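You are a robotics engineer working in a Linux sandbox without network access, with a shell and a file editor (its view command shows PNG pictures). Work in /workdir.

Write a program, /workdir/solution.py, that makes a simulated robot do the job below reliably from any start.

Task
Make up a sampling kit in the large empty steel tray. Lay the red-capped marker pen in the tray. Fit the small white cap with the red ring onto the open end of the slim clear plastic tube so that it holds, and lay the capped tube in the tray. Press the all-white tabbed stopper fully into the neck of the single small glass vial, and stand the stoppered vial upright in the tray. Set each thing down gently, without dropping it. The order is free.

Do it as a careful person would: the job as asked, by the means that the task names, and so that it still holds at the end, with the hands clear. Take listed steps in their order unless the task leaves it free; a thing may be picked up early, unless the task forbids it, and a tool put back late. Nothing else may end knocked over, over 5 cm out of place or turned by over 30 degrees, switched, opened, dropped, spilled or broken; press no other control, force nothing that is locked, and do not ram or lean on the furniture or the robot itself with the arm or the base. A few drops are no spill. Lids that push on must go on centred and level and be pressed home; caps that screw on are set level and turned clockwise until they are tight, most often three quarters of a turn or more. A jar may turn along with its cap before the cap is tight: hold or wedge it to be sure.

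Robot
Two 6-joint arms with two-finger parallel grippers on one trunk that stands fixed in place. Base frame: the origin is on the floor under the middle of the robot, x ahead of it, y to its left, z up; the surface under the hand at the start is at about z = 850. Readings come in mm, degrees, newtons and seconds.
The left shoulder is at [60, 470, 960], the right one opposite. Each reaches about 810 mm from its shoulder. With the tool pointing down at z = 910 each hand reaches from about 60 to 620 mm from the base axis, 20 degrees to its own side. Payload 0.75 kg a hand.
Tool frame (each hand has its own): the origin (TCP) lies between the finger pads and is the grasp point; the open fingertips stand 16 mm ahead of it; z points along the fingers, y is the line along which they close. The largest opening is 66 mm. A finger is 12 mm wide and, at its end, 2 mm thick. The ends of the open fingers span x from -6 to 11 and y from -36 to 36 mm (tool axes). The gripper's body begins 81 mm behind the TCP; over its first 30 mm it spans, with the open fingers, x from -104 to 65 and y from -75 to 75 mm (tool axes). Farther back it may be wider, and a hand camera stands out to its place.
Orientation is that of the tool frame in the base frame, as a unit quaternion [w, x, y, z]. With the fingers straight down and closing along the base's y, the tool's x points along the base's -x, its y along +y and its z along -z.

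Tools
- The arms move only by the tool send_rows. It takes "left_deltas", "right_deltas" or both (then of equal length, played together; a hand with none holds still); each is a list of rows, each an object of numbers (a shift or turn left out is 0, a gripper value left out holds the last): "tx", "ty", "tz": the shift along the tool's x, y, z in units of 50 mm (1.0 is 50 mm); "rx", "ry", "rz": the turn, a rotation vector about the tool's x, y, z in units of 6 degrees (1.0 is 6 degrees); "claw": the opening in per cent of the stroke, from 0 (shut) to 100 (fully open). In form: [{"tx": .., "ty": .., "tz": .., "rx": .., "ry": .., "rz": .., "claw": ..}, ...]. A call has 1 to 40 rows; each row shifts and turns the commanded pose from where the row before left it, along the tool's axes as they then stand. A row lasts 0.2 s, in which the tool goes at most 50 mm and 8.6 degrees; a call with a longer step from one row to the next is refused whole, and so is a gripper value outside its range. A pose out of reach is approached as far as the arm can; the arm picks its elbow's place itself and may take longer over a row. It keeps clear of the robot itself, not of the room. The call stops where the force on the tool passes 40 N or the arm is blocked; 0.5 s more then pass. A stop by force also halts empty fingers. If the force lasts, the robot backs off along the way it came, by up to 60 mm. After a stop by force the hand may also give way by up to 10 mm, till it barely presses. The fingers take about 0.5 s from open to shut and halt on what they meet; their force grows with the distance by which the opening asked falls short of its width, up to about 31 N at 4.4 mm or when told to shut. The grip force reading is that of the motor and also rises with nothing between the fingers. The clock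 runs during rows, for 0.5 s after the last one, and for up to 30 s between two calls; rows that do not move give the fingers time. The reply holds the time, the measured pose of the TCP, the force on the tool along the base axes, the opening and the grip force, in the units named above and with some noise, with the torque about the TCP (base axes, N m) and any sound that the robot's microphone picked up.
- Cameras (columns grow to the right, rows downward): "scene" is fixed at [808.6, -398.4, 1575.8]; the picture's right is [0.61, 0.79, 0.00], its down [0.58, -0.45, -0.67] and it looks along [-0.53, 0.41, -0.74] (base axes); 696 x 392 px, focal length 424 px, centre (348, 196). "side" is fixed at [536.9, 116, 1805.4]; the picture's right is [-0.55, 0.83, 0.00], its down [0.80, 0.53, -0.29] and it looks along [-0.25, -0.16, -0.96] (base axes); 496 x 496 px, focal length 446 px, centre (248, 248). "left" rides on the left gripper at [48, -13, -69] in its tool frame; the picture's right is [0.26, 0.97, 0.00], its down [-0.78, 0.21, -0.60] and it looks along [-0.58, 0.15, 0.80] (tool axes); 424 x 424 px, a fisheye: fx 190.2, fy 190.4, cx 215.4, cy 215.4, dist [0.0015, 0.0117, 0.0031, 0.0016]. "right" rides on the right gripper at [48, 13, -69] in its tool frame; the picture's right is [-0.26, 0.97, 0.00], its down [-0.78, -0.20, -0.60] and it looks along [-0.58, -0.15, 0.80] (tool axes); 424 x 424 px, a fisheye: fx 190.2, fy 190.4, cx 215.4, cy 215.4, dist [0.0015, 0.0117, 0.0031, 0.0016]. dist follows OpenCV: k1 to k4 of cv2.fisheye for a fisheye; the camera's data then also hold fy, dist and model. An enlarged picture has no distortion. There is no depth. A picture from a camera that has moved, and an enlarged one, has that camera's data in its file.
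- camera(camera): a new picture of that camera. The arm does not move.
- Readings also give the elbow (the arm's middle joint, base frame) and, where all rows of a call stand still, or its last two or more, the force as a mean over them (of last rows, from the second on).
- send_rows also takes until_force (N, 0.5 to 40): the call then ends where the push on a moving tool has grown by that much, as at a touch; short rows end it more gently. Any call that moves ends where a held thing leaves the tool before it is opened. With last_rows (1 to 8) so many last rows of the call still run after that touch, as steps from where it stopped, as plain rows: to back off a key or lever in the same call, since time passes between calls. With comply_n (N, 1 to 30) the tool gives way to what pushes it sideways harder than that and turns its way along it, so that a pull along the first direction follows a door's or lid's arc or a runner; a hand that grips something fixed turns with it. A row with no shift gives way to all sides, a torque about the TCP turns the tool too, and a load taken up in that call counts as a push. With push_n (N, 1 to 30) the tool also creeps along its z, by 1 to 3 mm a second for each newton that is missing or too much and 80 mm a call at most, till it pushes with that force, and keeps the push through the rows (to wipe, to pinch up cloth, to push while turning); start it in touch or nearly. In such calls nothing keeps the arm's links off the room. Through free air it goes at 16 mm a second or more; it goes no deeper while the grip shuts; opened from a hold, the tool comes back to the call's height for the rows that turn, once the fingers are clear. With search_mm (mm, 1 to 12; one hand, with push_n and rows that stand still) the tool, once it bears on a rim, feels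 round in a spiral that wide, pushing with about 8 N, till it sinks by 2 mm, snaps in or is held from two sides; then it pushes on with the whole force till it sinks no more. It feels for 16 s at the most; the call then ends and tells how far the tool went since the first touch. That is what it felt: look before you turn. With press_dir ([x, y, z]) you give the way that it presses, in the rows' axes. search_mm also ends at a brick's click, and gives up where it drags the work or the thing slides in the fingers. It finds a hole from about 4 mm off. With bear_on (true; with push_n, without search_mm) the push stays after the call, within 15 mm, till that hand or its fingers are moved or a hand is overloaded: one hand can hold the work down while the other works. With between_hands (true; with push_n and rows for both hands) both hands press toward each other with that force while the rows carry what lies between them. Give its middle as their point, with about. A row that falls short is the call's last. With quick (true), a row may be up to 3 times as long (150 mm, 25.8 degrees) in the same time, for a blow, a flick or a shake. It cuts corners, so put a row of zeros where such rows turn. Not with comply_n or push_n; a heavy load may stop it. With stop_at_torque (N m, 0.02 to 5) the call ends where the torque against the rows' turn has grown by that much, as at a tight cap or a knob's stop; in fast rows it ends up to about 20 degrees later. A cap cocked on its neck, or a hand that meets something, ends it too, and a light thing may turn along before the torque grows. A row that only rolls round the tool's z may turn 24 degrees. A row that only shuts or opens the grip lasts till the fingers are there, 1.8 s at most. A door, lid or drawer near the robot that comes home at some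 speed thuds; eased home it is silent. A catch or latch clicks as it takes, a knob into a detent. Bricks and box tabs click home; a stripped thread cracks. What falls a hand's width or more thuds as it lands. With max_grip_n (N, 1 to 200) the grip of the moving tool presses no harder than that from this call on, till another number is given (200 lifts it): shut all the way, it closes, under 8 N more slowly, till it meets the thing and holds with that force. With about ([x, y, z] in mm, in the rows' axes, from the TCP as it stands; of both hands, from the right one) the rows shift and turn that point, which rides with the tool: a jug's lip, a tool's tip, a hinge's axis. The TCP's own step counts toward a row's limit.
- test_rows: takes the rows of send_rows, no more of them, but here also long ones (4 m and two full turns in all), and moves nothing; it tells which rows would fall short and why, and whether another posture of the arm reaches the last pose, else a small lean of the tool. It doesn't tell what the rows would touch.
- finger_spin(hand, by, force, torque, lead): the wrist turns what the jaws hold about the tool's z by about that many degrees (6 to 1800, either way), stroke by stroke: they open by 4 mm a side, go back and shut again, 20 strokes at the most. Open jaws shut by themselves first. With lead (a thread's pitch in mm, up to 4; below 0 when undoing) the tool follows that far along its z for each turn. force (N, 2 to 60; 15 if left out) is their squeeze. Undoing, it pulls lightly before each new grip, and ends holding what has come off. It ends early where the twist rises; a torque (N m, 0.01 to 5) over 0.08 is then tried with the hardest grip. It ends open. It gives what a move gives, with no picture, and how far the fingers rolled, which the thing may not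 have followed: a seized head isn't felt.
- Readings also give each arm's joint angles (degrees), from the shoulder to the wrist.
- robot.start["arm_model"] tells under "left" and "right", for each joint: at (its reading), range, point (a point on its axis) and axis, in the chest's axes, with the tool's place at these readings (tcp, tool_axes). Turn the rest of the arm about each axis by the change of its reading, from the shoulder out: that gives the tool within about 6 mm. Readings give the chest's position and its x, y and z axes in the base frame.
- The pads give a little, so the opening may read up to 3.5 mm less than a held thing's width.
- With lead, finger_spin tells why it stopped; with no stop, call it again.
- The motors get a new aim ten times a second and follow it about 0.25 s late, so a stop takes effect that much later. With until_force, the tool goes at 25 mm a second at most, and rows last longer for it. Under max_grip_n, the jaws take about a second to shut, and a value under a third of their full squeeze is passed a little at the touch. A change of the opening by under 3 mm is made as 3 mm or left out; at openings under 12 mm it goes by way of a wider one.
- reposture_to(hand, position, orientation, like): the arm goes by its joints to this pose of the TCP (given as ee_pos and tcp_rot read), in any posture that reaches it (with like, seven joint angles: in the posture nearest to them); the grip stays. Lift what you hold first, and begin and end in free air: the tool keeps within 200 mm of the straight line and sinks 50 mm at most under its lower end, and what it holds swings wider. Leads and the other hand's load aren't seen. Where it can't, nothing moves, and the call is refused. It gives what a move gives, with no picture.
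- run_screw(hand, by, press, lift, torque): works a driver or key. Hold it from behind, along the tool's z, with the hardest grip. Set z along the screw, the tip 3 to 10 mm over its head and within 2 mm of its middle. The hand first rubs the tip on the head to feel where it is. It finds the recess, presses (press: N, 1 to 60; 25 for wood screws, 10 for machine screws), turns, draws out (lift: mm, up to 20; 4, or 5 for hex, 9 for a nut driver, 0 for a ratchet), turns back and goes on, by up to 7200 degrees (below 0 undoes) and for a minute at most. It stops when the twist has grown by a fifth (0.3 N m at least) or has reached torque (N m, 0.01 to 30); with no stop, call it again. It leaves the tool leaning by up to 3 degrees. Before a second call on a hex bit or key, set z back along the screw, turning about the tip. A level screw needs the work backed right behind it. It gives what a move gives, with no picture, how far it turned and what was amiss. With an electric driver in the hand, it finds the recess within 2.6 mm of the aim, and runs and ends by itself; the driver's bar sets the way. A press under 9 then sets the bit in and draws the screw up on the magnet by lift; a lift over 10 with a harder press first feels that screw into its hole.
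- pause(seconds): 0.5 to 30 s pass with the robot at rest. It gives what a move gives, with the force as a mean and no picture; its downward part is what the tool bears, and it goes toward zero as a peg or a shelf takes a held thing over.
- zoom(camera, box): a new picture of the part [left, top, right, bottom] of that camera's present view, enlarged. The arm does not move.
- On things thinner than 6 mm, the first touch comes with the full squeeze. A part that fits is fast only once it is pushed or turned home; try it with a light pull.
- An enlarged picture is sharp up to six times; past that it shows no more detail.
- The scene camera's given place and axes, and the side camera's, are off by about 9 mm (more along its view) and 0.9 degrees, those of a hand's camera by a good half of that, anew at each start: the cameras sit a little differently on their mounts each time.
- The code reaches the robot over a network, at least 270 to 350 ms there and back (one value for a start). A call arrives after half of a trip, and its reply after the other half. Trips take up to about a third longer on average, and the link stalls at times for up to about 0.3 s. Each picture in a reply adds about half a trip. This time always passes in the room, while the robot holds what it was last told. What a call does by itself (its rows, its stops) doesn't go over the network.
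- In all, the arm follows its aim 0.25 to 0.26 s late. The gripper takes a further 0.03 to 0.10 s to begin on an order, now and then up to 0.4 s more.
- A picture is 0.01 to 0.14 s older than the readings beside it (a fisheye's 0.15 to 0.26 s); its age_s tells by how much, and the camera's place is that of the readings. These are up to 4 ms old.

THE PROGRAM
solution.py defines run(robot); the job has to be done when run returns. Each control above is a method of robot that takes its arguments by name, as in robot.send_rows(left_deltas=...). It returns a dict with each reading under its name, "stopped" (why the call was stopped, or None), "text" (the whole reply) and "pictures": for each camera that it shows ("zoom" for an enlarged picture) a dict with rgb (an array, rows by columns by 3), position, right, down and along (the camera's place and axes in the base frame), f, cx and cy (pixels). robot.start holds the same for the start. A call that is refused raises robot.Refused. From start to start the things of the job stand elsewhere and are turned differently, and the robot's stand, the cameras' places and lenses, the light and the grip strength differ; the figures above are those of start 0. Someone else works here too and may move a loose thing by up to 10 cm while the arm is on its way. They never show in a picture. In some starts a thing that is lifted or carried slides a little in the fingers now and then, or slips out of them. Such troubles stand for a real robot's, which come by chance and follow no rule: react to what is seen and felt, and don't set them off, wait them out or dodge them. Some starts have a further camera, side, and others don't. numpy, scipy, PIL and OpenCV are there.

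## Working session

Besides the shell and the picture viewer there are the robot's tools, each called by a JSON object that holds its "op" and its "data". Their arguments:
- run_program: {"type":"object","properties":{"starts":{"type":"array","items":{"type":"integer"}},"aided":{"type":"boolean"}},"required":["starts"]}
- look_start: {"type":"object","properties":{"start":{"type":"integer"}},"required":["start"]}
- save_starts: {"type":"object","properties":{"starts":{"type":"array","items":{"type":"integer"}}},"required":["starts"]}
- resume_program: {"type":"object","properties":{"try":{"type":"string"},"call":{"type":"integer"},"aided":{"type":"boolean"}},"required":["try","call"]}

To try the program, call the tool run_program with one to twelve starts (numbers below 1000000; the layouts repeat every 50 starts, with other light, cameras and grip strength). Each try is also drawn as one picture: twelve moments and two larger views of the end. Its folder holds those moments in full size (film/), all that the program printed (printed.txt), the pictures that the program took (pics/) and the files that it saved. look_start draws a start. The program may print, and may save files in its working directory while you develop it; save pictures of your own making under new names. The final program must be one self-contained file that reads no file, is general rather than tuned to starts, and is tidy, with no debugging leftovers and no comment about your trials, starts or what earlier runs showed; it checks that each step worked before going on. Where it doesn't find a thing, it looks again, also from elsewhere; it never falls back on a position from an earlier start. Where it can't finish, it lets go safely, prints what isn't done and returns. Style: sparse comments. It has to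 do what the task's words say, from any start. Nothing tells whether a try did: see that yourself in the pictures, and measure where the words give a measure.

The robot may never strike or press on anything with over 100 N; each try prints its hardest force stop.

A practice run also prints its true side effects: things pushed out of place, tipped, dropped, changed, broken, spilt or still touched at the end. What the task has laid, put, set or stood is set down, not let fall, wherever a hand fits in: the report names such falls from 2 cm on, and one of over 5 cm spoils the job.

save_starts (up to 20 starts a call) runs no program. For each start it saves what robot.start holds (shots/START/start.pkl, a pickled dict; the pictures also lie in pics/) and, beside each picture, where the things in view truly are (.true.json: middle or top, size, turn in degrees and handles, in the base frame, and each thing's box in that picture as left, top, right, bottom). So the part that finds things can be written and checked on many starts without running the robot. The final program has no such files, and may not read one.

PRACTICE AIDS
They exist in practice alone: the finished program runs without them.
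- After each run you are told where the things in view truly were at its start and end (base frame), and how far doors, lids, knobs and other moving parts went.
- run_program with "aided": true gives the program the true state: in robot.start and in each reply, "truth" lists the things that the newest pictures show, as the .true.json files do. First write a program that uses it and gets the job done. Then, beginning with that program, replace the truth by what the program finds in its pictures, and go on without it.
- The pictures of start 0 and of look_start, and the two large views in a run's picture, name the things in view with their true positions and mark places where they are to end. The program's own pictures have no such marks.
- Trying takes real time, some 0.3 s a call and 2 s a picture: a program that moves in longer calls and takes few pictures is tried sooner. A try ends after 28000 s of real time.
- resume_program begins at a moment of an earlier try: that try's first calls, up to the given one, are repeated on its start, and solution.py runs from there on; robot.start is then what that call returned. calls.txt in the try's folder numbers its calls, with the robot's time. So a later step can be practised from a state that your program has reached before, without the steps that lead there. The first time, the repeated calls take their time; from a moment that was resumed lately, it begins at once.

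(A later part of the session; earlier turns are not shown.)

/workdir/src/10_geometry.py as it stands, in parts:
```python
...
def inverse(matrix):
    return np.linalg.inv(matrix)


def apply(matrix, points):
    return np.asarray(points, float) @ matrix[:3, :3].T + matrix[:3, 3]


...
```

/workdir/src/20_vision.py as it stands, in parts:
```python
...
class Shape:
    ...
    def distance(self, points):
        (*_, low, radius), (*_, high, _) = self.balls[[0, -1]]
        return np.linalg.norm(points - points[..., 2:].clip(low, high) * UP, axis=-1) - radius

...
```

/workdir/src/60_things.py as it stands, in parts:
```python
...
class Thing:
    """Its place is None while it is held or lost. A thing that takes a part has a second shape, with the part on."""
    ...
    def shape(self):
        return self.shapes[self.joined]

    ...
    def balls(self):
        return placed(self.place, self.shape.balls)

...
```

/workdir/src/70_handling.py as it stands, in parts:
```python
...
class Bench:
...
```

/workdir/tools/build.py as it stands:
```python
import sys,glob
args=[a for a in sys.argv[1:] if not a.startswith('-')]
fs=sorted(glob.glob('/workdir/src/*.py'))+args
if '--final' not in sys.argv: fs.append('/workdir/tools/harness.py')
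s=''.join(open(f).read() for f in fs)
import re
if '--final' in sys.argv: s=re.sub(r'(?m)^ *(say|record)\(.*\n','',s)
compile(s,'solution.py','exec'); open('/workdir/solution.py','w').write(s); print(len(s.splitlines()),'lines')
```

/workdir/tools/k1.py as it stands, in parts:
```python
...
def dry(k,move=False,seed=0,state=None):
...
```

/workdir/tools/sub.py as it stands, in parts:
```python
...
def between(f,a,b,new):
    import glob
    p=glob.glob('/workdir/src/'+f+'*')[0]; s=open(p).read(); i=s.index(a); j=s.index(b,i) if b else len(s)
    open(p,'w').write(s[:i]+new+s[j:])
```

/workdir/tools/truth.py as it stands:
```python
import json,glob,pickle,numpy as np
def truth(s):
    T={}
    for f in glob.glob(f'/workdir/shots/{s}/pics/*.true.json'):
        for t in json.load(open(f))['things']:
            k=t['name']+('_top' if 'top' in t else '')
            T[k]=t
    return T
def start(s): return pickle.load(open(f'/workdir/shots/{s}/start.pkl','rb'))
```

{"op": "run_program", "data": {"starts": [10,15,16,17,18,19,20], "aided": true}}

```text
start 10: the program crashed; ended at 185 s after 48 calls; force stops 0; side effects: none; picture: runs/032_start10/film.png
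truly, at the start (base frame, mm): marker pen middle [345.0, 169.0, 859.0], turned 166.0 degrees; steel instrument tray top [476.0, -1.0, 851.0], turned 97.0 degrees; plastic reservoir tube middle [298.0, 72.0, 859.0], turned -91.0 degrees; white tabbed stopper middle [267.0, -252.0, 860.0], turned 5.0 degrees; vial neck top [264.0, -135.0, 882.0], turned -167.0 degrees; empty glass vial middle [264.0, -135.0, 872.0], turned -167.0 degrees; red-ringed cap middle [250.0, -50.0, 864.0], turned -90.0 degrees; steel instrument tray middle [476.0, -1.0, 861.0], turned 97.0 degrees
truly, at the end (base frame, mm): marker pen middle [345.0, 169.0, 859.0], turned 166.0 degrees; steel instrument tray top [476.0, -1.0, 851.0], turned 97.0 degrees; plastic reservoir tube middle [298.0, 72.0, 859.0], turned -91.0 degrees; white tabbed stopper middle [267.0, -252.0, 860.0], turned 5.0 degrees; vial neck top [264.0, -135.0, 882.0], turned -167.0 degrees; empty glass vial middle [264.0, -135.0, 872.0], turned -167.0 degrees; red-ringed cap middle [250.0, -50.0, 864.0], turned -90.0 degrees
truly, parts that move: lab balance tare button slides from 0 (shut) to 2 (open) mm: -0 at the start, -0 to -0 on the way, -0 at the end; lab balance side door slides from 0 (shut) to 108 (open) mm: 0 at the start, 0 to 0 on the way, 0 at the end; front carton flap turns from 0 (shut) to 180 (open) degrees: 104 at the start, 104 to 104 on the way, 104 at the end
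Traceback (most recent call last):
  File "solution.py", line 1499, in run
    try: _run(robot)
         ~~~~^^^^^^^
  File "solution.py", line 1381, in run
    job.work()
    ~~~~~~~~^^
  File "solution.py", line 1367, in work
    self.survey()
    ~~~~~~~~~~~^^
  File "solution.py", line 957, in survey
    if thing.place is not None and not self.inspect(thing, SEEN):
                                       ~~~~~~~~~~~~^^^^^^^^^^^^^
  File "solution.py", line 1013, in inspect
    costs = np.array([arm.effort(hands, STROKE, thing) + self.blocked(thing, (hands @ arm.mount)[:, :3, 3]) / 4
                                                         ~~~~~~~~~~~~^^^^^^^^^^^^^^^^^^^^^^^^^^^^^^^^^^^^^^
  File "solution.py", line 1040, in blocked
    return np.max([-self.room(thing, thing.balls + step * rays) for step in range(10, 70, 10)], 0).clip(0)
                    ~~~~~~~~~^^^^^^^^^^^^^^^^^^^^^^^^^^^^^^^^^^
  File "solution.py", line 1034, in room
    return np.min([(other.shape.distance(apply(inverse(other.place), balls[..., :3])) - balls[..., 3]).min(-1)
           ~~~~~~^^^^^^^^^^^^^^^^^^^^^^^^^^^^^^^^^^^^^^^^^^^^^^^^^^^^^^^^^^^^^^^^^^^^^^^^^^^^^^^^^^^^^^^^^^^^^
ValueError: zero-size array to reduction operation minimum which has no identity

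start 15: the program crashed; ended at 202 s after 52 calls; force stops 0; side effects: none; picture: runs/032_start15/film.png
truly, at the start (base frame, mm): marker pen middle [457.0, 210.0, 859.0], turned -137.0 degrees; steel instrument tray top [506.0, -24.0, 851.0], turned -178.0 degrees; plastic reservoir tube middle [298.0, 72.0, 859.0], turned -91.0 degrees; white tabbed stopper middle [298.0, -59.0, 860.0], turned -20.0 degrees; vial neck top [313.0, -156.0, 882.0], turned 51.0 degrees; empty glass vial middle [313.0, -156.0, 872.0], turned 51.0 degrees; red-ringed cap middle [250.0, -50.0, 864.0], turned -90.0 degrees; steel instrument tray middle [506.0, -24.0, 861.0], turned -178.0 degrees
truly, at the end (base frame, mm): marker pen middle [457.0, 210.0, 859.0], turned -137.0 degrees; steel instrument tray top [506.0, -24.0, 851.0], turned -178.0 degrees; plastic reservoir tube middle [298.0, 72.0, 859.0], turned -91.0 degrees; white tabbed stopper middle [298.0, -59.0, 860.0], turned -20.0 degrees; vial neck top [313.0, -156.0, 882.0], turned 51.0 degrees; empty glass vial middle [313.0, -156.0, 872.0], turned 51.0 degrees; red-ringed cap middle [250.0, -50.0, 864.0], turned -90.0 degrees
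truly, parts that move: lab balance tare button slides from 0 (shut) to 2 (open) mm: -0 at the start, -0 to -0 on the way, -0 at the end; lab balance side door slides from 0 (shut) to 108 (open) mm: 0 at the start, 0 to 0 on the way, 0 at the end; front carton flap turns from 0 (shut) to 180 (open) degrees: 104 at the start, 104 to 104 on the way, 104 at the end; back carton flap turns from 0 (shut) to 180 (open) degrees: 104 at the start, 104 to 104 on the way, 104 at the end
Traceback (most recent call last):
  File "solution.py", line 1499, in run
    try: _run(robot)
         ~~~~^^^^^^^
  File "solution.py", line 1381, in run
    job.work()
    ~~~~~~~~^^
  File "solution.py", line 1367, in work
    self.survey()
    ~~~~~~~~~~~^^
  File "solution.py", line 957, in survey
    if thing.place is not None and not self.inspect(thing, SEEN):
                                       ~~~~~~~~~~~~^^^^^^^^^^^^^
  File "solution.py", line 1013, in inspect
    costs = np.array([arm.effort(hands, STROKE, thing) + self.blocked(thing, (hands @ arm.mount)[:, :3, 3]) / 4
                                                         ~~~~~~~~~~~~^^^^^^^^^^^^^^^^^^^^^^^^^^^^^^^^^^^^^^
  File "solution.py", line 1040, in blocked
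    return np.max([-self.room(thing, thing.balls + step * rays) for step in range(10, 70, 10)], 0).clip(0)
                    ~~~~~~~~~^^^^^^^^^^^^^^^^^^^^^^^^^^^^^^^^^^
  File "solution.py", line 1034, in room
    return np.min([(other.shape.distance(apply(inverse(other.place), balls[..., :3])) - balls[..., 3]).min(-1)
           ~~~~~~^^^^^^^^^^^^^^^^^^^^^^^^^^^^^^^^^^^^^^^^^^^^^^^^^^^^^^^^^^^^^^^^^^^^^^^^^^^^^^^^^^^^^^^^^^^^^
ValueError: zero-size array to reduction operation minimum which has no identity

start 16: the program crashed; ended at 194 s after 52 calls; force stops 0; side effects: none; picture: runs/032_start16/film.png
truly, at the start (base frame, mm): marker pen middle [409.0, 133.0, 859.0], turned -13.0 degrees; steel instrument tray top [458.0, -15.0, 851.0], turned -92.0 degrees; plastic reservoir tube middle [298.0, 22.0, 859.0], turned -91.0 degrees; white tabbed stopper middle [301.0, -226.0, 860.0], turned -34.0 degrees; vial neck top [487.0, -230.0, 882.0], turned -56.0 degrees; empty glass vial middle [487.0, -230.0, 872.0], turned -56.0 degrees; red-ringed cap middle [250.0, -100.0, 864.0], turned -90.0 degrees; steel instrument tray middle [458.0, -15.0, 861.0], turned -92.0 degrees; top drawer middle [471.0, -20.0, 693.0], slid to 0.0 (shut 0.0, open 455.0); lab balance tare button middle [691.0, 120.0, 911.0], slid to -0.0 (shut 0.0, open 2.0)
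truly, at the end (base frame, mm): marker pen middle [409.0, 133.0, 859.0], turned -13.0 degrees; steel instrument tray top [458.0, -15.0, 851.0], turned -92.0 degrees; plastic reservoir tube middle [298.0, 22.0, 859.0], turned -91.0 degrees; white tabbed stopper middle [301.0, -226.0, 860.0], turned -34.0 degrees; vial neck top [487.0, -230.0, 882.0], turned -56.0 degrees; empty glass vial middle [487.0, -230.0, 872.0], turned -56.0 degrees; red-ringed cap middle [250.0, -100.0, 864.0], turned -90.0 degrees
truly, parts that move: top drawer slides from 0 (shut) to 455 (open) mm: 0 at the start, 0 to 0 on the way, 0 at the end; lab balance tare button slides from 0 (shut) to 2 (open) mm: -0 at the start, -0 to -0 on the way, -0 at the end; lab balance side door slides from 0 (shut) to 108 (open) mm: 0 at the start, 0 to 0 on the way, 0 at the end; front carton flap turns from 0 (shut) to 180 (open) degrees: 104 at the start, 104 to 104 on the way, 104 at the end
Traceback (most recent call last):
  File "solution.py", line 1499, in run
    try: _run(robot)
         ~~~~^^^^^^^
  File "solution.py", line 1381, in run
    job.work()
    ~~~~~~~~^^
  File "solution.py", line 1367, in work
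    self.survey()
    ~~~~~~~~~~~^^
  File "solution.py", line 957, in survey
    if thing.place is not None and not self.inspect(thing, SEEN):
                                       ~~~~~~~~~~~~^^^^^^^^^^^^^
  File "solution.py", line 1013, in inspect
    costs = np.array([arm.effort(hands, STROKE, thing) + self.blocked(thing, (hands @ arm.mount)[:, :3, 3]) / 4
                                                         ~~~~~~~~~~~~^^^^^^^^^^^^^^^^^^^^^^^^^^^^^^^^^^^^^^
  File "solution.py", line 1040, in blocked
    return np.max([-self.room(thing, thing.balls + step * rays) for step in range(10, 70, 10)], 0).clip(0)
                    ~~~~~~~~~^^^^^^^^^^^^^^^^^^^^^^^^^^^^^^^^^^
  File "solution.py", line 1034, in room
    return np.min([(other.shape.distance(apply(inverse(other.place), balls[..., :3])) - balls[..., 3]).min(-1)
           ~~~~~~^^^^^^^^^^^^^^^^^^^^^^^^^^^^^^^^^^^^^^^^^^^^^^^^^^^^^^^^^^^^^^^^^^^^^^^^^^^^^^^^^^^^^^^^^^^^^
ValueError: zero-size array to reduction operation minimum which has no identity

start 17: the program crashed; ended at 174 s after 45 calls; force stops 0; side effects: none; picture: runs/032_start17/film.png
truly, at the start (base frame, mm): marker pen middle [495.0, 255.0, 859.0], turned 142.0 degrees; steel instrument tray top [532.0, -149.0, 851.0], turned 86.0 degrees; plastic reservoir tube middle [348.0, 72.0, 859.0], turned -91.0 degrees; white tabbed stopper middle [397.0, -287.0, 860.0], turned -3.0 degrees; vial neck top [343.0, -229.0, 882.0], turned -85.0 degrees; empty glass vial middle [343.0, -229.0, 872.0], turned -85.0 degrees; red-ringed cap middle [300.0, -50.0, 864.0], turned -90.0 degrees; steel instrument tray middle [532.0, -149.0, 861.0], turned 86.0 degrees
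truly, at the end (base frame, mm): marker pen middle [495.0, 255.0, 859.0], turned 142.0 degrees; steel instrument tray top [532.0, -149.0, 851.0], turned 86.0 degrees; plastic reservoir tube middle [348.0, 72.0, 859.0], turned -91.0 degrees; white tabbed stopper middle [397.0, -287.0, 860.0], turned -3.0 degrees; vial neck top [343.0, -229.0, 882.0], turned -85.0 degrees; empty glass vial middle [343.0, -229.0, 872.0], turned -85.0 degrees; red-ringed cap middle [300.0, -50.0, 864.0], turned -90.0 degrees; steel instrument tray middle [532.0, -149.0, 861.0], turned 86.0 degrees
truly, parts that move: lab balance tare button slides from 0 (shut) to 2 (open) mm: -0 at the start, -0 to -0 on the way, -0 at the end; lab balance side door slides from 0 (shut) to 108 (open) mm: 0 at the start, 0 to 0 on the way, 0 at the end; front carton flap turns from 0 (shut) to 180 (open) degrees: 104 at the start, 104 to 104 on the way, 104 at the end; back carton flap turns from 0 (shut) to 180 (open) degrees: 104 at the start, 104 to 104 on the way, 104 at the end
Traceback (most recent call last):
  File "solution.py", line 1499, in run
    try: _run(robot)
         ~~~~^^^^^^^
  File "solution.py", line 1381, in run
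    job.work()
    ~~~~~~~~^^
  File "solution.py", line 1367, in work
    self.survey()
    ~~~~~~~~~~~^^
  File "solution.py", line 957, in survey
    if thing.place is not None and not self.inspect(thing, SEEN):
                                       ~~~~~~~~~~~~^^^^^^^^^^^^^
  File "solution.py", line 1013, in inspect
    costs = np.array([arm.effort(hands, STROKE, thing) + self.blocked(thing, (hands @ arm.mount)[:, :3, 3]) / 4
                                                         ~~~~~~~~~~~~^^^^^^^^^^^^^^^^^^^^^^^^^^^^^^^^^^^^^^
  File "solution.py", line 1040, in blocked
    return np.max([-self.room(thing, thing.balls + step * rays) for step in range(10, 70, 10)], 0).clip(0)
                    ~~~~~~~~~^^^^^^^^^^^^^^^^^^^^^^^^^^^^^^^^^^
  File "solution.py", line 1034, in room
    return np.min([(other.shape.distance(apply(inverse(other.place), balls[..., :3])) - balls[..., 3]).min(-1)
           ~~~~~~^^^^^^^^^^^^^^^^^^^^^^^^^^^^^^^^^^^^^^^^^^^^^^^^^^^^^^^^^^^^^^^^^^^^^^^^^^^^^^^^^^^^^^^^^^^^^
ValueError: zero-size array to reduction operation minimum which has no identity

start 18: the program crashed; ended at 196 s after 54 calls; force stops 0; side effects: none; picture: runs/032_start18/film.png
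truly, at the start (base frame, mm): marker pen middle [412.0, 122.0, 859.0], turned -9.0 degrees; steel instrument tray top [485.0, -52.0, 851.0], turned 119.0 degrees; plastic reservoir tube middle [298.0, 72.0, 859.0], turned -91.0 degrees; white tabbed stopper middle [348.0, -258.0, 860.0], turned 91.0 degrees; vial neck top [255.0, -257.0, 882.0], turned -102.0 degrees; empty glass vial middle [255.0, -257.0, 872.0], turned -102.0 degrees; red-ringed cap middle [250.0, -50.0, 864.0], turned -90.0 degrees; steel instrument tray middle [485.0, -52.0, 861.0], turned 119.0 degrees; lab balance tare button middle [691.0, 170.0, 911.0], slid to -0.0 (shut 0.0, open 2.0)
truly, at the end (base frame, mm): marker pen middle [412.0, 122.0, 859.0], turned -9.0 degrees; steel instrument tray top [485.0, -52.0, 851.0], turned 119.0 degrees; plastic reservoir tube middle [298.0, 72.0, 859.0], turned -91.0 degrees; white tabbed stopper middle [348.0, -258.0, 860.0], turned 91.0 degrees; vial neck top [255.0, -257.0, 882.0], turned -102.0 degrees; empty glass vial middle [255.0, -257.0, 872.0], turned -102.0 degrees; red-ringed cap middle [250.0, -50.0, 864.0], turned -90.0 degrees
truly, parts that move: lab balance tare button slides from 0 (shut) to 2 (open) mm: -0 at the start, -0 to -0 on the way, -0 at the end; lab balance side door slides from 0 (shut) to 108 (open) mm: 0 at the start, 0 to 0 on the way, 0 at the end; front carton flap turns from 0 (shut) to 180 (open) degrees: 104 at the start, 104 to 104 on the way, 104 at the end; back carton flap turns from 0 (shut) to 180 (open) degrees: 104 at the start, 104 to 104 on the way, 104 at the end
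Traceback (most recent call last):
  File "solution.py", line 1499, in run
    try: _run(robot)
         ~~~~^^^^^^^
  File "solution.py", line 1381, in run
    job.work()
    ~~~~~~~~^^
  File "solution.py", line 1367, in work
    self.survey()
    ~~~~~~~~~~~^^
  File "solution.py", line 957, in survey
    if thing.place is not None and not self.inspect(thing, SEEN):
                                       ~~~~~~~~~~~~^^^^^^^^^^^^^
  File "solution.py", line 1013, in inspect
    costs = np.array([arm.effort(hands, STROKE, thing) + self.blocked(thing, (hands @ arm.mount)[:, :3, 3]) / 4
                                                         ~~~~~~~~~~~~^^^^^^^^^^^^^^^^^^^^^^^^^^^^^^^^^^^^^^
  File "solution.py", line 1040, in blocked
    return np.max([-self.room(thing, thing.balls + step * rays) for step in range(10, 70, 10)], 0).clip(0)
                    ~~~~~~~~~^^^^^^^^^^^^^^^^^^^^^^^^^^^^^^^^^^
  File "solution.py", line 1034, in room
    return np.min([(other.shape.distance(apply(inverse(other.place), balls[..., :3])) - balls[..., 3]).min(-1)
           ~~~~~~^^^^^^^^^^^^^^^^^^^^^^^^^^^^^^^^^^^^^^^^^^^^^^^^^^^^^^^^^^^^^^^^^^^^^^^^^^^^^^^^^^^^^^^^^^^^^
ValueError: zero-size array to reduction operation minimum which has no identity

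start 19: the program crashed; ended at 191 s after 53 calls; force stops 0; side effects: none; picture: runs/032_start19/film.png
truly, at the start (base frame, mm): marker pen middle [404.0, 264.0, 859.0], turned -126.0 degrees; steel instrument tray top [553.0, -39.0, 851.0], turned 67.0 degrees; plastic reservoir tube middle [298.0, 72.0, 859.0], turned -91.0 degrees; white tabbed stopper middle [256.0, -98.0, 860.0], turned 1.0 degrees; vial neck top [381.0, -264.0, 882.0], turned 34.0 degrees; empty glass vial middle [381.0, -264.0, 872.0], turned 34.0 degrees; red-ringed cap middle [250.0, -50.0, 864.0], turned -90.0 degrees; steel instrument tray middle [553.0, -39.0, 861.0], turned 67.0 degrees; lab balance tare button middle [691.0, 170.0, 911.0], slid to -0.0 (shut 0.0, open 2.0)
truly, at the end (base frame, mm): marker pen middle [404.0, 264.0, 859.0], turned -126.0 degrees; steel instrument tray top [553.0, -39.0, 851.0], turned 67.0 degrees; plastic reservoir tube middle [298.0, 72.0, 859.0], turned -91.0 degrees; white tabbed stopper middle [256.0, -98.0, 860.0], turned 1.0 degrees; vial neck top [381.0, -264.0, 882.0], turned 34.0 degrees; empty glass vial middle [381.0, -264.0, 872.0], turned 34.0 degrees; red-ringed cap middle [250.0, -50.0, 864.0], turned -90.0 degrees
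truly, parts that move: lab balance tare button slides from 0 (shut) to 2 (open) mm: -0 at the start, -0 to -0 on the way, -0 at the end; lab balance side door slides from 0 (shut) to 108 (open) mm: 0 at the start, 0 to 0 on the way, 0 at the end; front carton flap turns from 0 (shut) to 180 (open) degrees: 104 at the start, 104 to 104 on the way, 104 at the end; back carton flap turns from 0 (shut) to 180 (open) degrees: 104 at the start, 104 to 104 on the way, 104 at the end
Traceback (most recent call last):
  File "solution.py", line 1499, in run
    try: _run(robot)
         ~~~~^^^^^^^
  File "solution.py", line 1381, in run
    job.work()
    ~~~~~~~~^^
  File "solution.py", line 1367, in work
    self.survey()
    ~~~~~~~~~~~^^
  File "solution.py", line 957, in survey
    if thing.place is not None and not self.inspect(thing, SEEN):
                                       ~~~~~~~~~~~~^^^^^^^^^^^^^
  File "solution.py", line 1013, in inspect
    costs = np.array([arm.effort(hands, STROKE, thing) + self.blocked(thing, (hands @ arm.mount)[:, :3, 3]) / 4
                                                         ~~~~~~~~~~~~^^^^^^^^^^^^^^^^^^^^^^^^^^^^^^^^^^^^^^
  File "solution.py", line 1040, in blocked
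    return np.max([-self.room(thing, thing.balls + step * rays) for step in range(10, 70, 10)], 0).clip(0)
                    ~~~~~~~~~^^^^^^^^^^^^^^^^^^^^^^^^^^^^^^^^^^
  File "solution.py", line 1034, in room
    return np.min([(other.shape.distance(apply(inverse(other.place), balls[..., :3])) - balls[..., 3]).min(-1)
           ~~~~~~^^^^^^^^^^^^^^^^^^^^^^^^^^^^^^^^^^^^^^^^^^^^^^^^^^^^^^^^^^^^^^^^^^^^^^^^^^^^^^^^^^^^^^^^^^^^^
ValueError: zero-size array to reduction operation minimum which has no identity

start 20: the program crashed; ended at 208 s after 53 calls; force stops 0; side effects: none; picture: runs/032_start20/film.png
truly, at the start (base frame, mm): marker pen middle [472.0, 304.0, 859.0], turned 60.0 degrees; steel instrument tray top [568.0, -73.0, 851.0], turned -104.0 degrees; plastic reservoir tube middle [348.0, 72.0, 859.0], turned -91.0 degrees; white tabbed stopper middle [325.0, -279.0, 860.0], turned 21.0 degrees; vial neck top [506.0, -247.0, 882.0], turned 157.0 degrees; empty glass vial middle [506.0, -247.0, 872.0], turned 157.0 degrees; red-ringed cap middle [300.0, -50.0, 864.0], turned -90.0 degrees; steel instrument tray middle [568.0, -73.0, 861.0], turned -104.0 degrees
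truly, at the end (base frame, mm): marker pen middle [472.0, 304.0, 859.0], turned 60.0 degrees; steel instrument tray top [568.0, -73.0, 851.0], turned -104.0 degrees; plastic reservoir tube middle [348.0, 72.0, 859.0], turned -91.0 degrees; white tabbed stopper middle [325.0, -279.0, 860.0], turned 21.0 degrees; vial neck top [506.0, -247.0, 882.0], turned 157.0 degrees; empty glass vial middle [506.0, -247.0, 872.0], turned 157.0 degrees; red-ringed cap middle [300.0, -50.0, 864.0], turned -90.0 degrees
truly, parts that move: lab balance tare button slides from 0 (shut) to 2 (open) mm: -0 at the start, -0 to -0 on the way, -0 at the end; lab balance side door slides from 0 (shut) to 108 (open) mm: 0 at the start, 0 to 0 on the way, 0 at the end; front carton flap turns from 0 (shut) to 180 (open) degrees: 104 at the start, 104 to 104 on the way, 104 at the end; back carton flap turns from 0 (shut) to 180 (open) degrees: 104 at the start, 104 to 104 on the way, 104 at the end
Traceback (most recent call last):
  File "solution.py", line 1499, in run
    try: _run(robot)
         ~~~~^^^^^^^
  File "solution.py", line 1381, in run
    job.work()
    ~~~~~~~~^^
  File "solution.py", line 1367, in work
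    self.survey()
    ~~~~~~~~~~~^^
  File "solution.py", line 957, in survey
    if thing.place is not None and not self.inspect(thing, SEEN):
                                       ~~~~~~~~~~~~^^^^^^^^^^^^^
  File "solution.py", line 1013, in inspect
    costs = np.array([arm.effort(hands, STROKE, thing) + self.blocked(thing, (hands @ arm.mount)[:, :3, 3]) / 4
                                                         ~~~~~~~~~~~~^^^^^^^^^^^^^^^^^^^^^^^^^^^^^^^^^^^^^^
  File "solution.py", line 1040, in blocked
    return np.max([-self.room(thing, thing.balls + step * rays) for step in range(10, 70, 10)], 0).clip(0)
                    ~~~~~~~~~^^^^^^^^^^^^^^^^^^^^^^^^^^^^^^^^^^
  File "solution.py", line 1034, in room
    return np.min([(other.shape.distance(apply(inverse(other.place), balls[..., :3])) - balls[..., 3]).min(-1)
           ~~~~~~^^^^^^^^^^^^^^^^^^^^^^^^^^^^^^^^^^^^^^^^^^^^^^^^^^^^^^^^^^^^^^^^^^^^^^^^^^^^^^^^^^^^^^^^^^^^^
ValueError: zero-size array to reduction operation minimum which has no identity
```

```bash
cd /workdir; rm -rf runs/032*/pics runs/032*/film; cat > /tmp/ed.py <<'EOF'
import sys; sys.path.insert(0,'tools'); from sub import sub, between
between('70','        return np.min([(other.shape.distance(apply(inverse(other.place), balls','    def blocked','''        gaps = [other.shape.distance(apply(inverse(other.place), balls[..., :3])) - balls[..., 3]
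                for other in self.things if other is not thing and other.place is not None]
        return np.min(gaps, (0, -1)) if gaps else np.inf

''')
EOF
python3 /tmp/ed.py; cd tools; cat > k4.py <<'EOF'
# dry run that starts with only the tray known
from k1 import *
import dev
def state(b,rng):
    T={t.name:t.place for t in b.things}
    for t in b.things[1:]: t.place=None
    Thing.candidates=lambda s,v,r,taken:[T[s.name]]
    Bench.overview=lambda s,c:True
for k in eval(sys.argv[1]): dry(k,state=state)
EOF
python3 k4.py "[10,17]" | cut -c1-200; cat k2.py | head -30; python3 k2.py "[3]" | cut -c1-200; cd ..; python3 tools/build.py
```

```text
10 ok 10s l:marker 1 r:cap 0 l:tube 1 3 r:stopper LIMIT take stopper left [ -39.   57.   30.   -8.   84. -149.] LIMIT take stopper left [ -39.   56.   32.   -8.   84. -145.] 0 r:vial 1 | high {'marker
17 ok 15s LIMIT after put left [-60.  41.  29.   0. 111. -60.] l:marker r:marker 1 r:cap 0 l:tube 1 r:tube 1 r:stopper 0 r:vial 1 | high {'marker': 44, 'cap': 168, 'tube': 40, 'stopper': 75, 'vial': 4
from k1 import *
def topple(name,k):
    def f(b,rng):
        t=getattr(b,name); t.place=pose([*t.middle[:2],0],yawed(rng.uniform(0,360)))@t.rests[k]; LOGS.append('[%s %d]'%(name,k))
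    return f
for k in eval(sys.argv[1]):
    dry(k,False,1,topple(*[('cap',1),('cap',2),('stopper',1),('vial',1)][k%4]))
3 ok 15s [vial 1] l:marker 3 r:cap 0 l:tube 1 l:tube 3 r:vial l:vial 2 r:stopper l:stopper 0 r:vial 3 | high {'marker': 38, 'cap': 153, 'tube': 41, 'vial': 39, 'stopper': 70}
1502 lines
```

{"op": "run_program", "data": {"starts": [10,15,16,17,18,19,20], "aided": true}}

```text
start 10: the program ran to its end; ended at 938 s after 392 calls; force stops 0; side effects: none; picture: runs/033_start10/film.png
truly, at the start (base frame, mm): marker pen middle [345.0, 169.0, 859.0], turned 166.0 degrees; steel instrument tray top [476.0, -1.0, 851.0], turned 97.0 degrees; plastic reservoir tube middle [298.0, 72.0, 859.0], turned -91.0 degrees; white tabbed stopper middle [267.0, -252.0, 860.0], turned 5.0 degrees; vial neck top [264.0, -135.0, 882.0], turned -167.0 degrees; empty glass vial middle [264.0, -135.0, 872.0], turned -167.0 degrees; red-ringed cap middle [250.0, -50.0, 864.0], turned -90.0 degrees; steel instrument tray middle [476.0, -1.0, 861.0], turned 97.0 degrees
truly, at the end (base frame, mm): marker pen middle [454.0, 2.0, 860.0], turned -77.0 degrees; steel instrument tray top [475.0, 0.0, 851.0], turned 97.0 degrees; plastic reservoir tube middle [499.0, 16.0, 861.0], turned -158.0 degrees; white tabbed stopper middle [505.0, -61.0, 894.0], turned 19.0 degrees; vial neck top [505.0, -61.0, 884.0], turned -143.0 degrees; empty glass vial middle [505.0, -61.0, 874.0], turned -143.0 degrees; red-ringed cap middle [478.0, 71.0, 862.0], turned 22.0 degrees
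truly, parts that move: lab balance tare button slides from 0 (shut) to 2 (open) mm: -0 at the start, -0 to -0 on the way, -0 at the end; lab balance side door slides from 0 (shut) to 108 (open) mm: 0 at the start, 0 to 0 on the way, 0 at the end; front carton flap turns from 0 (shut) to 180 (open) degrees: 104 at the start, 104 to 104 on the way, 104 at the end
The kit is made up.

start 15: the program ran to its end; ended at 1253 s after 511 calls; force stops 0; side effects: none; picture: runs/033_start15/film.png
truly, at the start (base frame, mm): marker pen middle [457.0, 210.0, 859.0], turned -137.0 degrees; steel instrument tray top [506.0, -24.0, 851.0], turned -178.0 degrees; plastic reservoir tube middle [298.0, 72.0, 859.0], turned -91.0 degrees; white tabbed stopper middle [298.0, -59.0, 860.0], turned -20.0 degrees; vial neck top [313.0, -156.0, 882.0], turned 51.0 degrees; empty glass vial middle [313.0, -156.0, 872.0], turned 51.0 degrees; red-ringed cap middle [250.0, -50.0, 864.0], turned -90.0 degrees; steel instrument tray middle [506.0, -24.0, 861.0], turned -178.0 degrees
truly, at the end (base frame, mm): marker pen middle [503.0, -5.0, 860.0], turned 179.0 degrees; steel instrument tray top [506.0, -24.0, 851.0], turned -178.0 degrees; plastic reservoir tube middle [508.0, -48.0, 861.0], turned -91.0 degrees; white tabbed stopper middle [581.0, -38.0, 894.0], turned -139.0 degrees; vial neck top [581.0, -38.0, 884.0], turned -60.0 degrees; empty glass vial middle [581.0, -38.0, 874.0], turned -60.0 degrees
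truly, parts that move: lab balance tare button slides from 0 (shut) to 2 (open) mm: -0 at the start, -0 to -0 on the way, -0 at the end; lab balance side door slides from 0 (shut) to 108 (open) mm: 0 at the start, 0 to 0 on the way, 0 at the end; front carton flap turns from 0 (shut) to 180 (open) degrees: 104 at the start, 104 to 104 on the way, 104 at the end; back carton flap turns from 0 (shut) to 180 (open) degrees: 104 at the start, 104 to 104 on the way, 104 at the end
The kit is made up.

start 16: the program ran to its end; ended at 5866 s after 2262 calls; force stops 0; side effects: none; picture: runs/033_start16/film.png
truly, at the start (base frame, mm): marker pen middle [409.0, 133.0, 859.0], turned -13.0 degrees; steel instrument tray top [458.0, -15.0, 851.0], turned -92.0 degrees; plastic reservoir tube middle [298.0, 22.0, 859.0], turned -91.0 degrees; white tabbed stopper middle [301.0, -226.0, 860.0], turned -34.0 degrees; vial neck top [487.0, -230.0, 882.0], turned -56.0 degrees; empty glass vial middle [487.0, -230.0, 872.0], turned -56.0 degrees; red-ringed cap middle [250.0, -100.0, 864.0], turned -90.0 degrees; steel instrument tray middle [458.0, -15.0, 861.0], turned -92.0 degrees; top drawer middle [471.0, -20.0, 693.0], slid to 0.0 (shut 0.0, open 455.0); lab balance tare button middle [691.0, 120.0, 911.0], slid to -0.0 (shut 0.0, open 2.0)
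truly, at the end (base frame, mm): marker pen middle [466.0, 0.0, 860.0], turned -82.0 degrees; steel instrument tray top [458.0, -15.0, 851.0], turned -92.0 degrees; plastic reservoir tube middle [432.0, -21.0, 861.0], turned 4.0 degrees; white tabbed stopper middle [487.0, -231.0, 900.0], turned -56.0 degrees; vial neck top [483.0, -231.0, 882.0], turned -68.0 degrees; empty glass vial middle [483.0, -231.0, 872.0], turned -68.0 degrees; red-ringed cap middle [435.0, -80.0, 862.0], turned -174.0 degrees; steel instrument tray middle [458.0, -15.0, 861.0], turned -92.0 degrees; top drawer middle [471.0, -20.0, 693.0], slid to 0.0 (shut 0.0, open 455.0); tall carton middle [780.0, -460.0, 1004.0], turned -90.0 degrees; lab balance tare button middle [691.0, 120.0, 911.0], slid to -0.0 (shut 0.0, open 2.0); front carton flap middle [747.0, -460.0, 1168.0], turned to 104.0 degrees (shut 0.0, open 180.0)
truly, parts that move: top drawer slides from 0 (shut) to 455 (open) mm: 0 at the start, 0 to 0 on the way, 0 at the end; lab balance tare button slides from 0 (shut) to 2 (open) mm: -0 at the start, -0 to -0 on the way, -0 at the end; lab balance side door slides from 0 (shut) to 108 (open) mm: 0 at the start, 0 to 0 on the way, 0 at the end; front carton flap turns from 0 (shut) to 180 (open) degrees: 104 at the start, 104 to 104 on the way, 104 at the end; back carton flap turns from 0 (shut) to 180 (open) degrees: 104 at the start, 104 to 104 on the way, 104 at the end; second drawer slides from 0 (shut) to 455 (open) mm: 0 at the start, 0 to 0 on the way, 0 at the end
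Starting over: the right arm stopped: stopped in row 4 (right hand): the held thing left the tool; the commanded pose is now the measured one.
Starting over: the stopper is not to be seen.
Starting over: the stopper is not to be seen.
Starting over: the stopper is not where it was.
Starting over: the stopper is not to be seen.
Starting over: the stopper is not to be seen.
Starting over: the stopper is not where it was.
Starting over: no way to move the stopper.
Not done: put the stopper in the vial; press the stopper home; stand the vial in the tray

start 17: the program ran to its end; ended at 1215 s after 519 calls; force stops 0; side effects: none; picture: runs/033_start17/film.png
truly, at the start (base frame, mm): marker pen middle [495.0, 255.0, 859.0], turned 142.0 degrees; steel instrument tray top [532.0, -149.0, 851.0], turned 86.0 degrees; plastic reservoir tube middle [348.0, 72.0, 859.0], turned -91.0 degrees; white tabbed stopper middle [397.0, -287.0, 860.0], turned -3.0 degrees; vial neck top [343.0, -229.0, 882.0], turned -85.0 degrees; empty glass vial middle [343.0, -229.0, 872.0], turned -85.0 degrees; red-ringed cap middle [300.0, -50.0, 864.0], turned -90.0 degrees; steel instrument tray middle [532.0, -149.0, 861.0], turned 86.0 degrees
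truly, at the end (base frame, mm): marker pen middle [509.0, -132.0, 860.0], turned -99.0 degrees; steel instrument tray top [532.0, -149.0, 851.0], turned 86.0 degrees; plastic reservoir tube middle [552.0, -145.0, 861.0], turned -6.0 degrees; white tabbed stopper middle [513.0, -222.0, 894.0], turned 7.0 degrees; vial neck top [513.0, -222.0, 884.0], turned -68.0 degrees; empty glass vial middle [513.0, -222.0, 874.0], turned -68.0 degrees; red-ringed cap middle [545.0, -204.0, 862.0], turned 174.0 degrees; steel instrument tray middle [532.0, -149.0, 861.0], turned 86.0 degrees
truly, parts that move: lab balance tare button slides from 0 (shut) to 2 (open) mm: -0 at the start, -0 to -0 on the way, -0 at the end; lab balance side door slides from 0 (shut) to 108 (open) mm: 0 at the start, 0 to 0 on the way, 0 at the end; front carton flap turns from 0 (shut) to 180 (open) degrees: 104 at the start, 104 to 104 on the way, 104 at the end; back carton flap turns from 0 (shut) to 180 (open) degrees: 104 at the start, 104 to 104 on the way, 104 at the end; top drawer slides from 0 (shut) to 455 (open) mm: 0 at the start, 0 to 0 on the way, 0 at the end
The kit is made up.

start 18: the program ran to its end; ended at 1053 s after 431 calls; force stops 0; side effects: none; picture: runs/033_start18/film.png
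truly, at the start (base frame, mm): marker pen middle [412.0, 122.0, 859.0], turned -9.0 degrees; steel instrument tray top [485.0, -52.0, 851.0], turned 119.0 degrees; plastic reservoir tube middle [298.0, 72.0, 859.0], turned -91.0 degrees; white tabbed stopper middle [348.0, -258.0, 860.0], turned 91.0 degrees; vial neck top [255.0, -257.0, 882.0], turned -102.0 degrees; empty glass vial middle [255.0, -257.0, 872.0], turned -102.0 degrees; red-ringed cap middle [250.0, -50.0, 864.0], turned -90.0 degrees; steel instrument tray middle [485.0, -52.0, 861.0], turned 119.0 degrees; lab balance tare button middle [691.0, 170.0, 911.0], slid to -0.0 (shut 0.0, open 2.0)
truly, at the end (base frame, mm): marker pen middle [462.0, -46.0, 860.0], turned -57.0 degrees; steel instrument tray top [485.0, -52.0, 851.0], turned 119.0 degrees; plastic reservoir tube middle [506.0, -29.0, 861.0], turned -143.0 degrees; white tabbed stopper middle [529.0, -103.0, 894.0], turned 65.0 degrees; vial neck top [529.0, -103.0, 884.0], turned -137.0 degrees; empty glass vial middle [529.0, -103.0, 874.0], turned -137.0 degrees
truly, parts that move: lab balance tare button slides from 0 (shut) to 2 (open) mm: -0 at the start, -0 to -0 on the way, -0 at the end; lab balance side door slides from 0 (shut) to 108 (open) mm: 0 at the start, 0 to 0 on the way, 0 at the end; front carton flap turns from 0 (shut) to 180 (open) degrees: 104 at the start, 104 to 104 on the way, 104 at the end; back carton flap turns from 0 (shut) to 180 (open) degrees: 104 at the start, 104 to 104 on the way, 104 at the end
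The kit is made up.

start 19: the program ran to its end; ended at 1474 s after 601 calls; force stops 0; side effects: none; picture: runs/033_start19/film.png
truly, at the start (base frame, mm): marker pen middle [404.0, 264.0, 859.0], turned -126.0 degrees; steel instrument tray top [553.0, -39.0, 851.0], turned 67.0 degrees; plastic reservoir tube middle [298.0, 72.0, 859.0], turned -91.0 degrees; white tabbed stopper middle [256.0, -98.0, 860.0], turned 1.0 degrees; vial neck top [381.0, -264.0, 882.0], turned 34.0 degrees; empty glass vial middle [381.0, -264.0, 872.0], turned 34.0 degrees; red-ringed cap middle [250.0, -50.0, 864.0], turned -90.0 degrees; steel instrument tray middle [553.0, -39.0, 861.0], turned 67.0 degrees; lab balance tare button middle [691.0, 170.0, 911.0], slid to -0.0 (shut 0.0, open 2.0)
truly, at the end (base frame, mm): marker pen middle [530.0, -30.0, 860.0], turned 69.0 degrees; steel instrument tray top [553.0, -39.0, 851.0], turned 67.0 degrees; plastic reservoir tube middle [577.0, -52.0, 861.0], turned -34.0 degrees; white tabbed stopper middle [582.0, 14.0, 894.0], turned -25.0 degrees; vial neck top [582.0, 13.0, 884.0], turned 39.0 degrees; empty glass vial middle [582.0, 13.0, 874.0], turned 39.0 degrees
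truly, parts that move: lab balance tare button slides from 0 (shut) to 2 (open) mm: -0 at the start, -0 to -0 on the way, -0 at the end; lab balance side door slides from 0 (shut) to 108 (open) mm: 0 at the start, 0 to 0 on the way, 0 at the end; back carton flap turns from 0 (shut) to 180 (open) degrees: 104 at the start, 104 to 104 on the way, 104 at the end; front carton flap turns from 0 (shut) to 180 (open) degrees: 104 at the start, 104 to 104 on the way, 104 at the end
Starting over: the tray is not where it was.
The kit is made up.

start 20: the program ran to its end; ended at 1609 s after 698 calls; force stops 0; side effects: none; picture: runs/033_start20/film.png
truly, at the start (base frame, mm): marker pen middle [472.0, 304.0, 859.0], turned 60.0 degrees; steel instrument tray top [568.0, -73.0, 851.0], turned -104.0 degrees; plastic reservoir tube middle [348.0, 72.0, 859.0], turned -91.0 degrees; white tabbed stopper middle [325.0, -279.0, 860.0], turned 21.0 degrees; vial neck top [506.0, -247.0, 882.0], turned 157.0 degrees; empty glass vial middle [506.0, -247.0, 872.0], turned 157.0 degrees; red-ringed cap middle [300.0, -50.0, 864.0], turned -90.0 degrees; steel instrument tray middle [568.0, -73.0, 861.0], turned -104.0 degrees
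truly, at the end (base frame, mm): marker pen middle [545.0, -83.0, 860.0], turned -112.0 degrees; steel instrument tray top [568.0, -73.0, 851.0], turned -104.0 degrees; plastic reservoir tube middle [587.0, -88.0, 861.0], turned -19.0 degrees; white tabbed stopper middle [564.0, 2.0, 894.0], turned -39.0 degrees; vial neck top [563.0, 2.0, 884.0], turned 149.0 degrees; empty glass vial middle [563.0, 2.0, 874.0], turned 149.0 degrees
truly, parts that move: lab balance tare button slides from 0 (shut) to 2 (open) mm: -0 at the start, -0 to -0 on the way, -0 at the end; lab balance side door slides from 0 (shut) to 108 (open) mm: 0 at the start, 0 to 0 on the way, 0 at the end; front carton flap turns from 0 (shut) to 180 (open) degrees: 104 at the start, 104 to 104 on the way, 104 at the end
The kit is made up.
```

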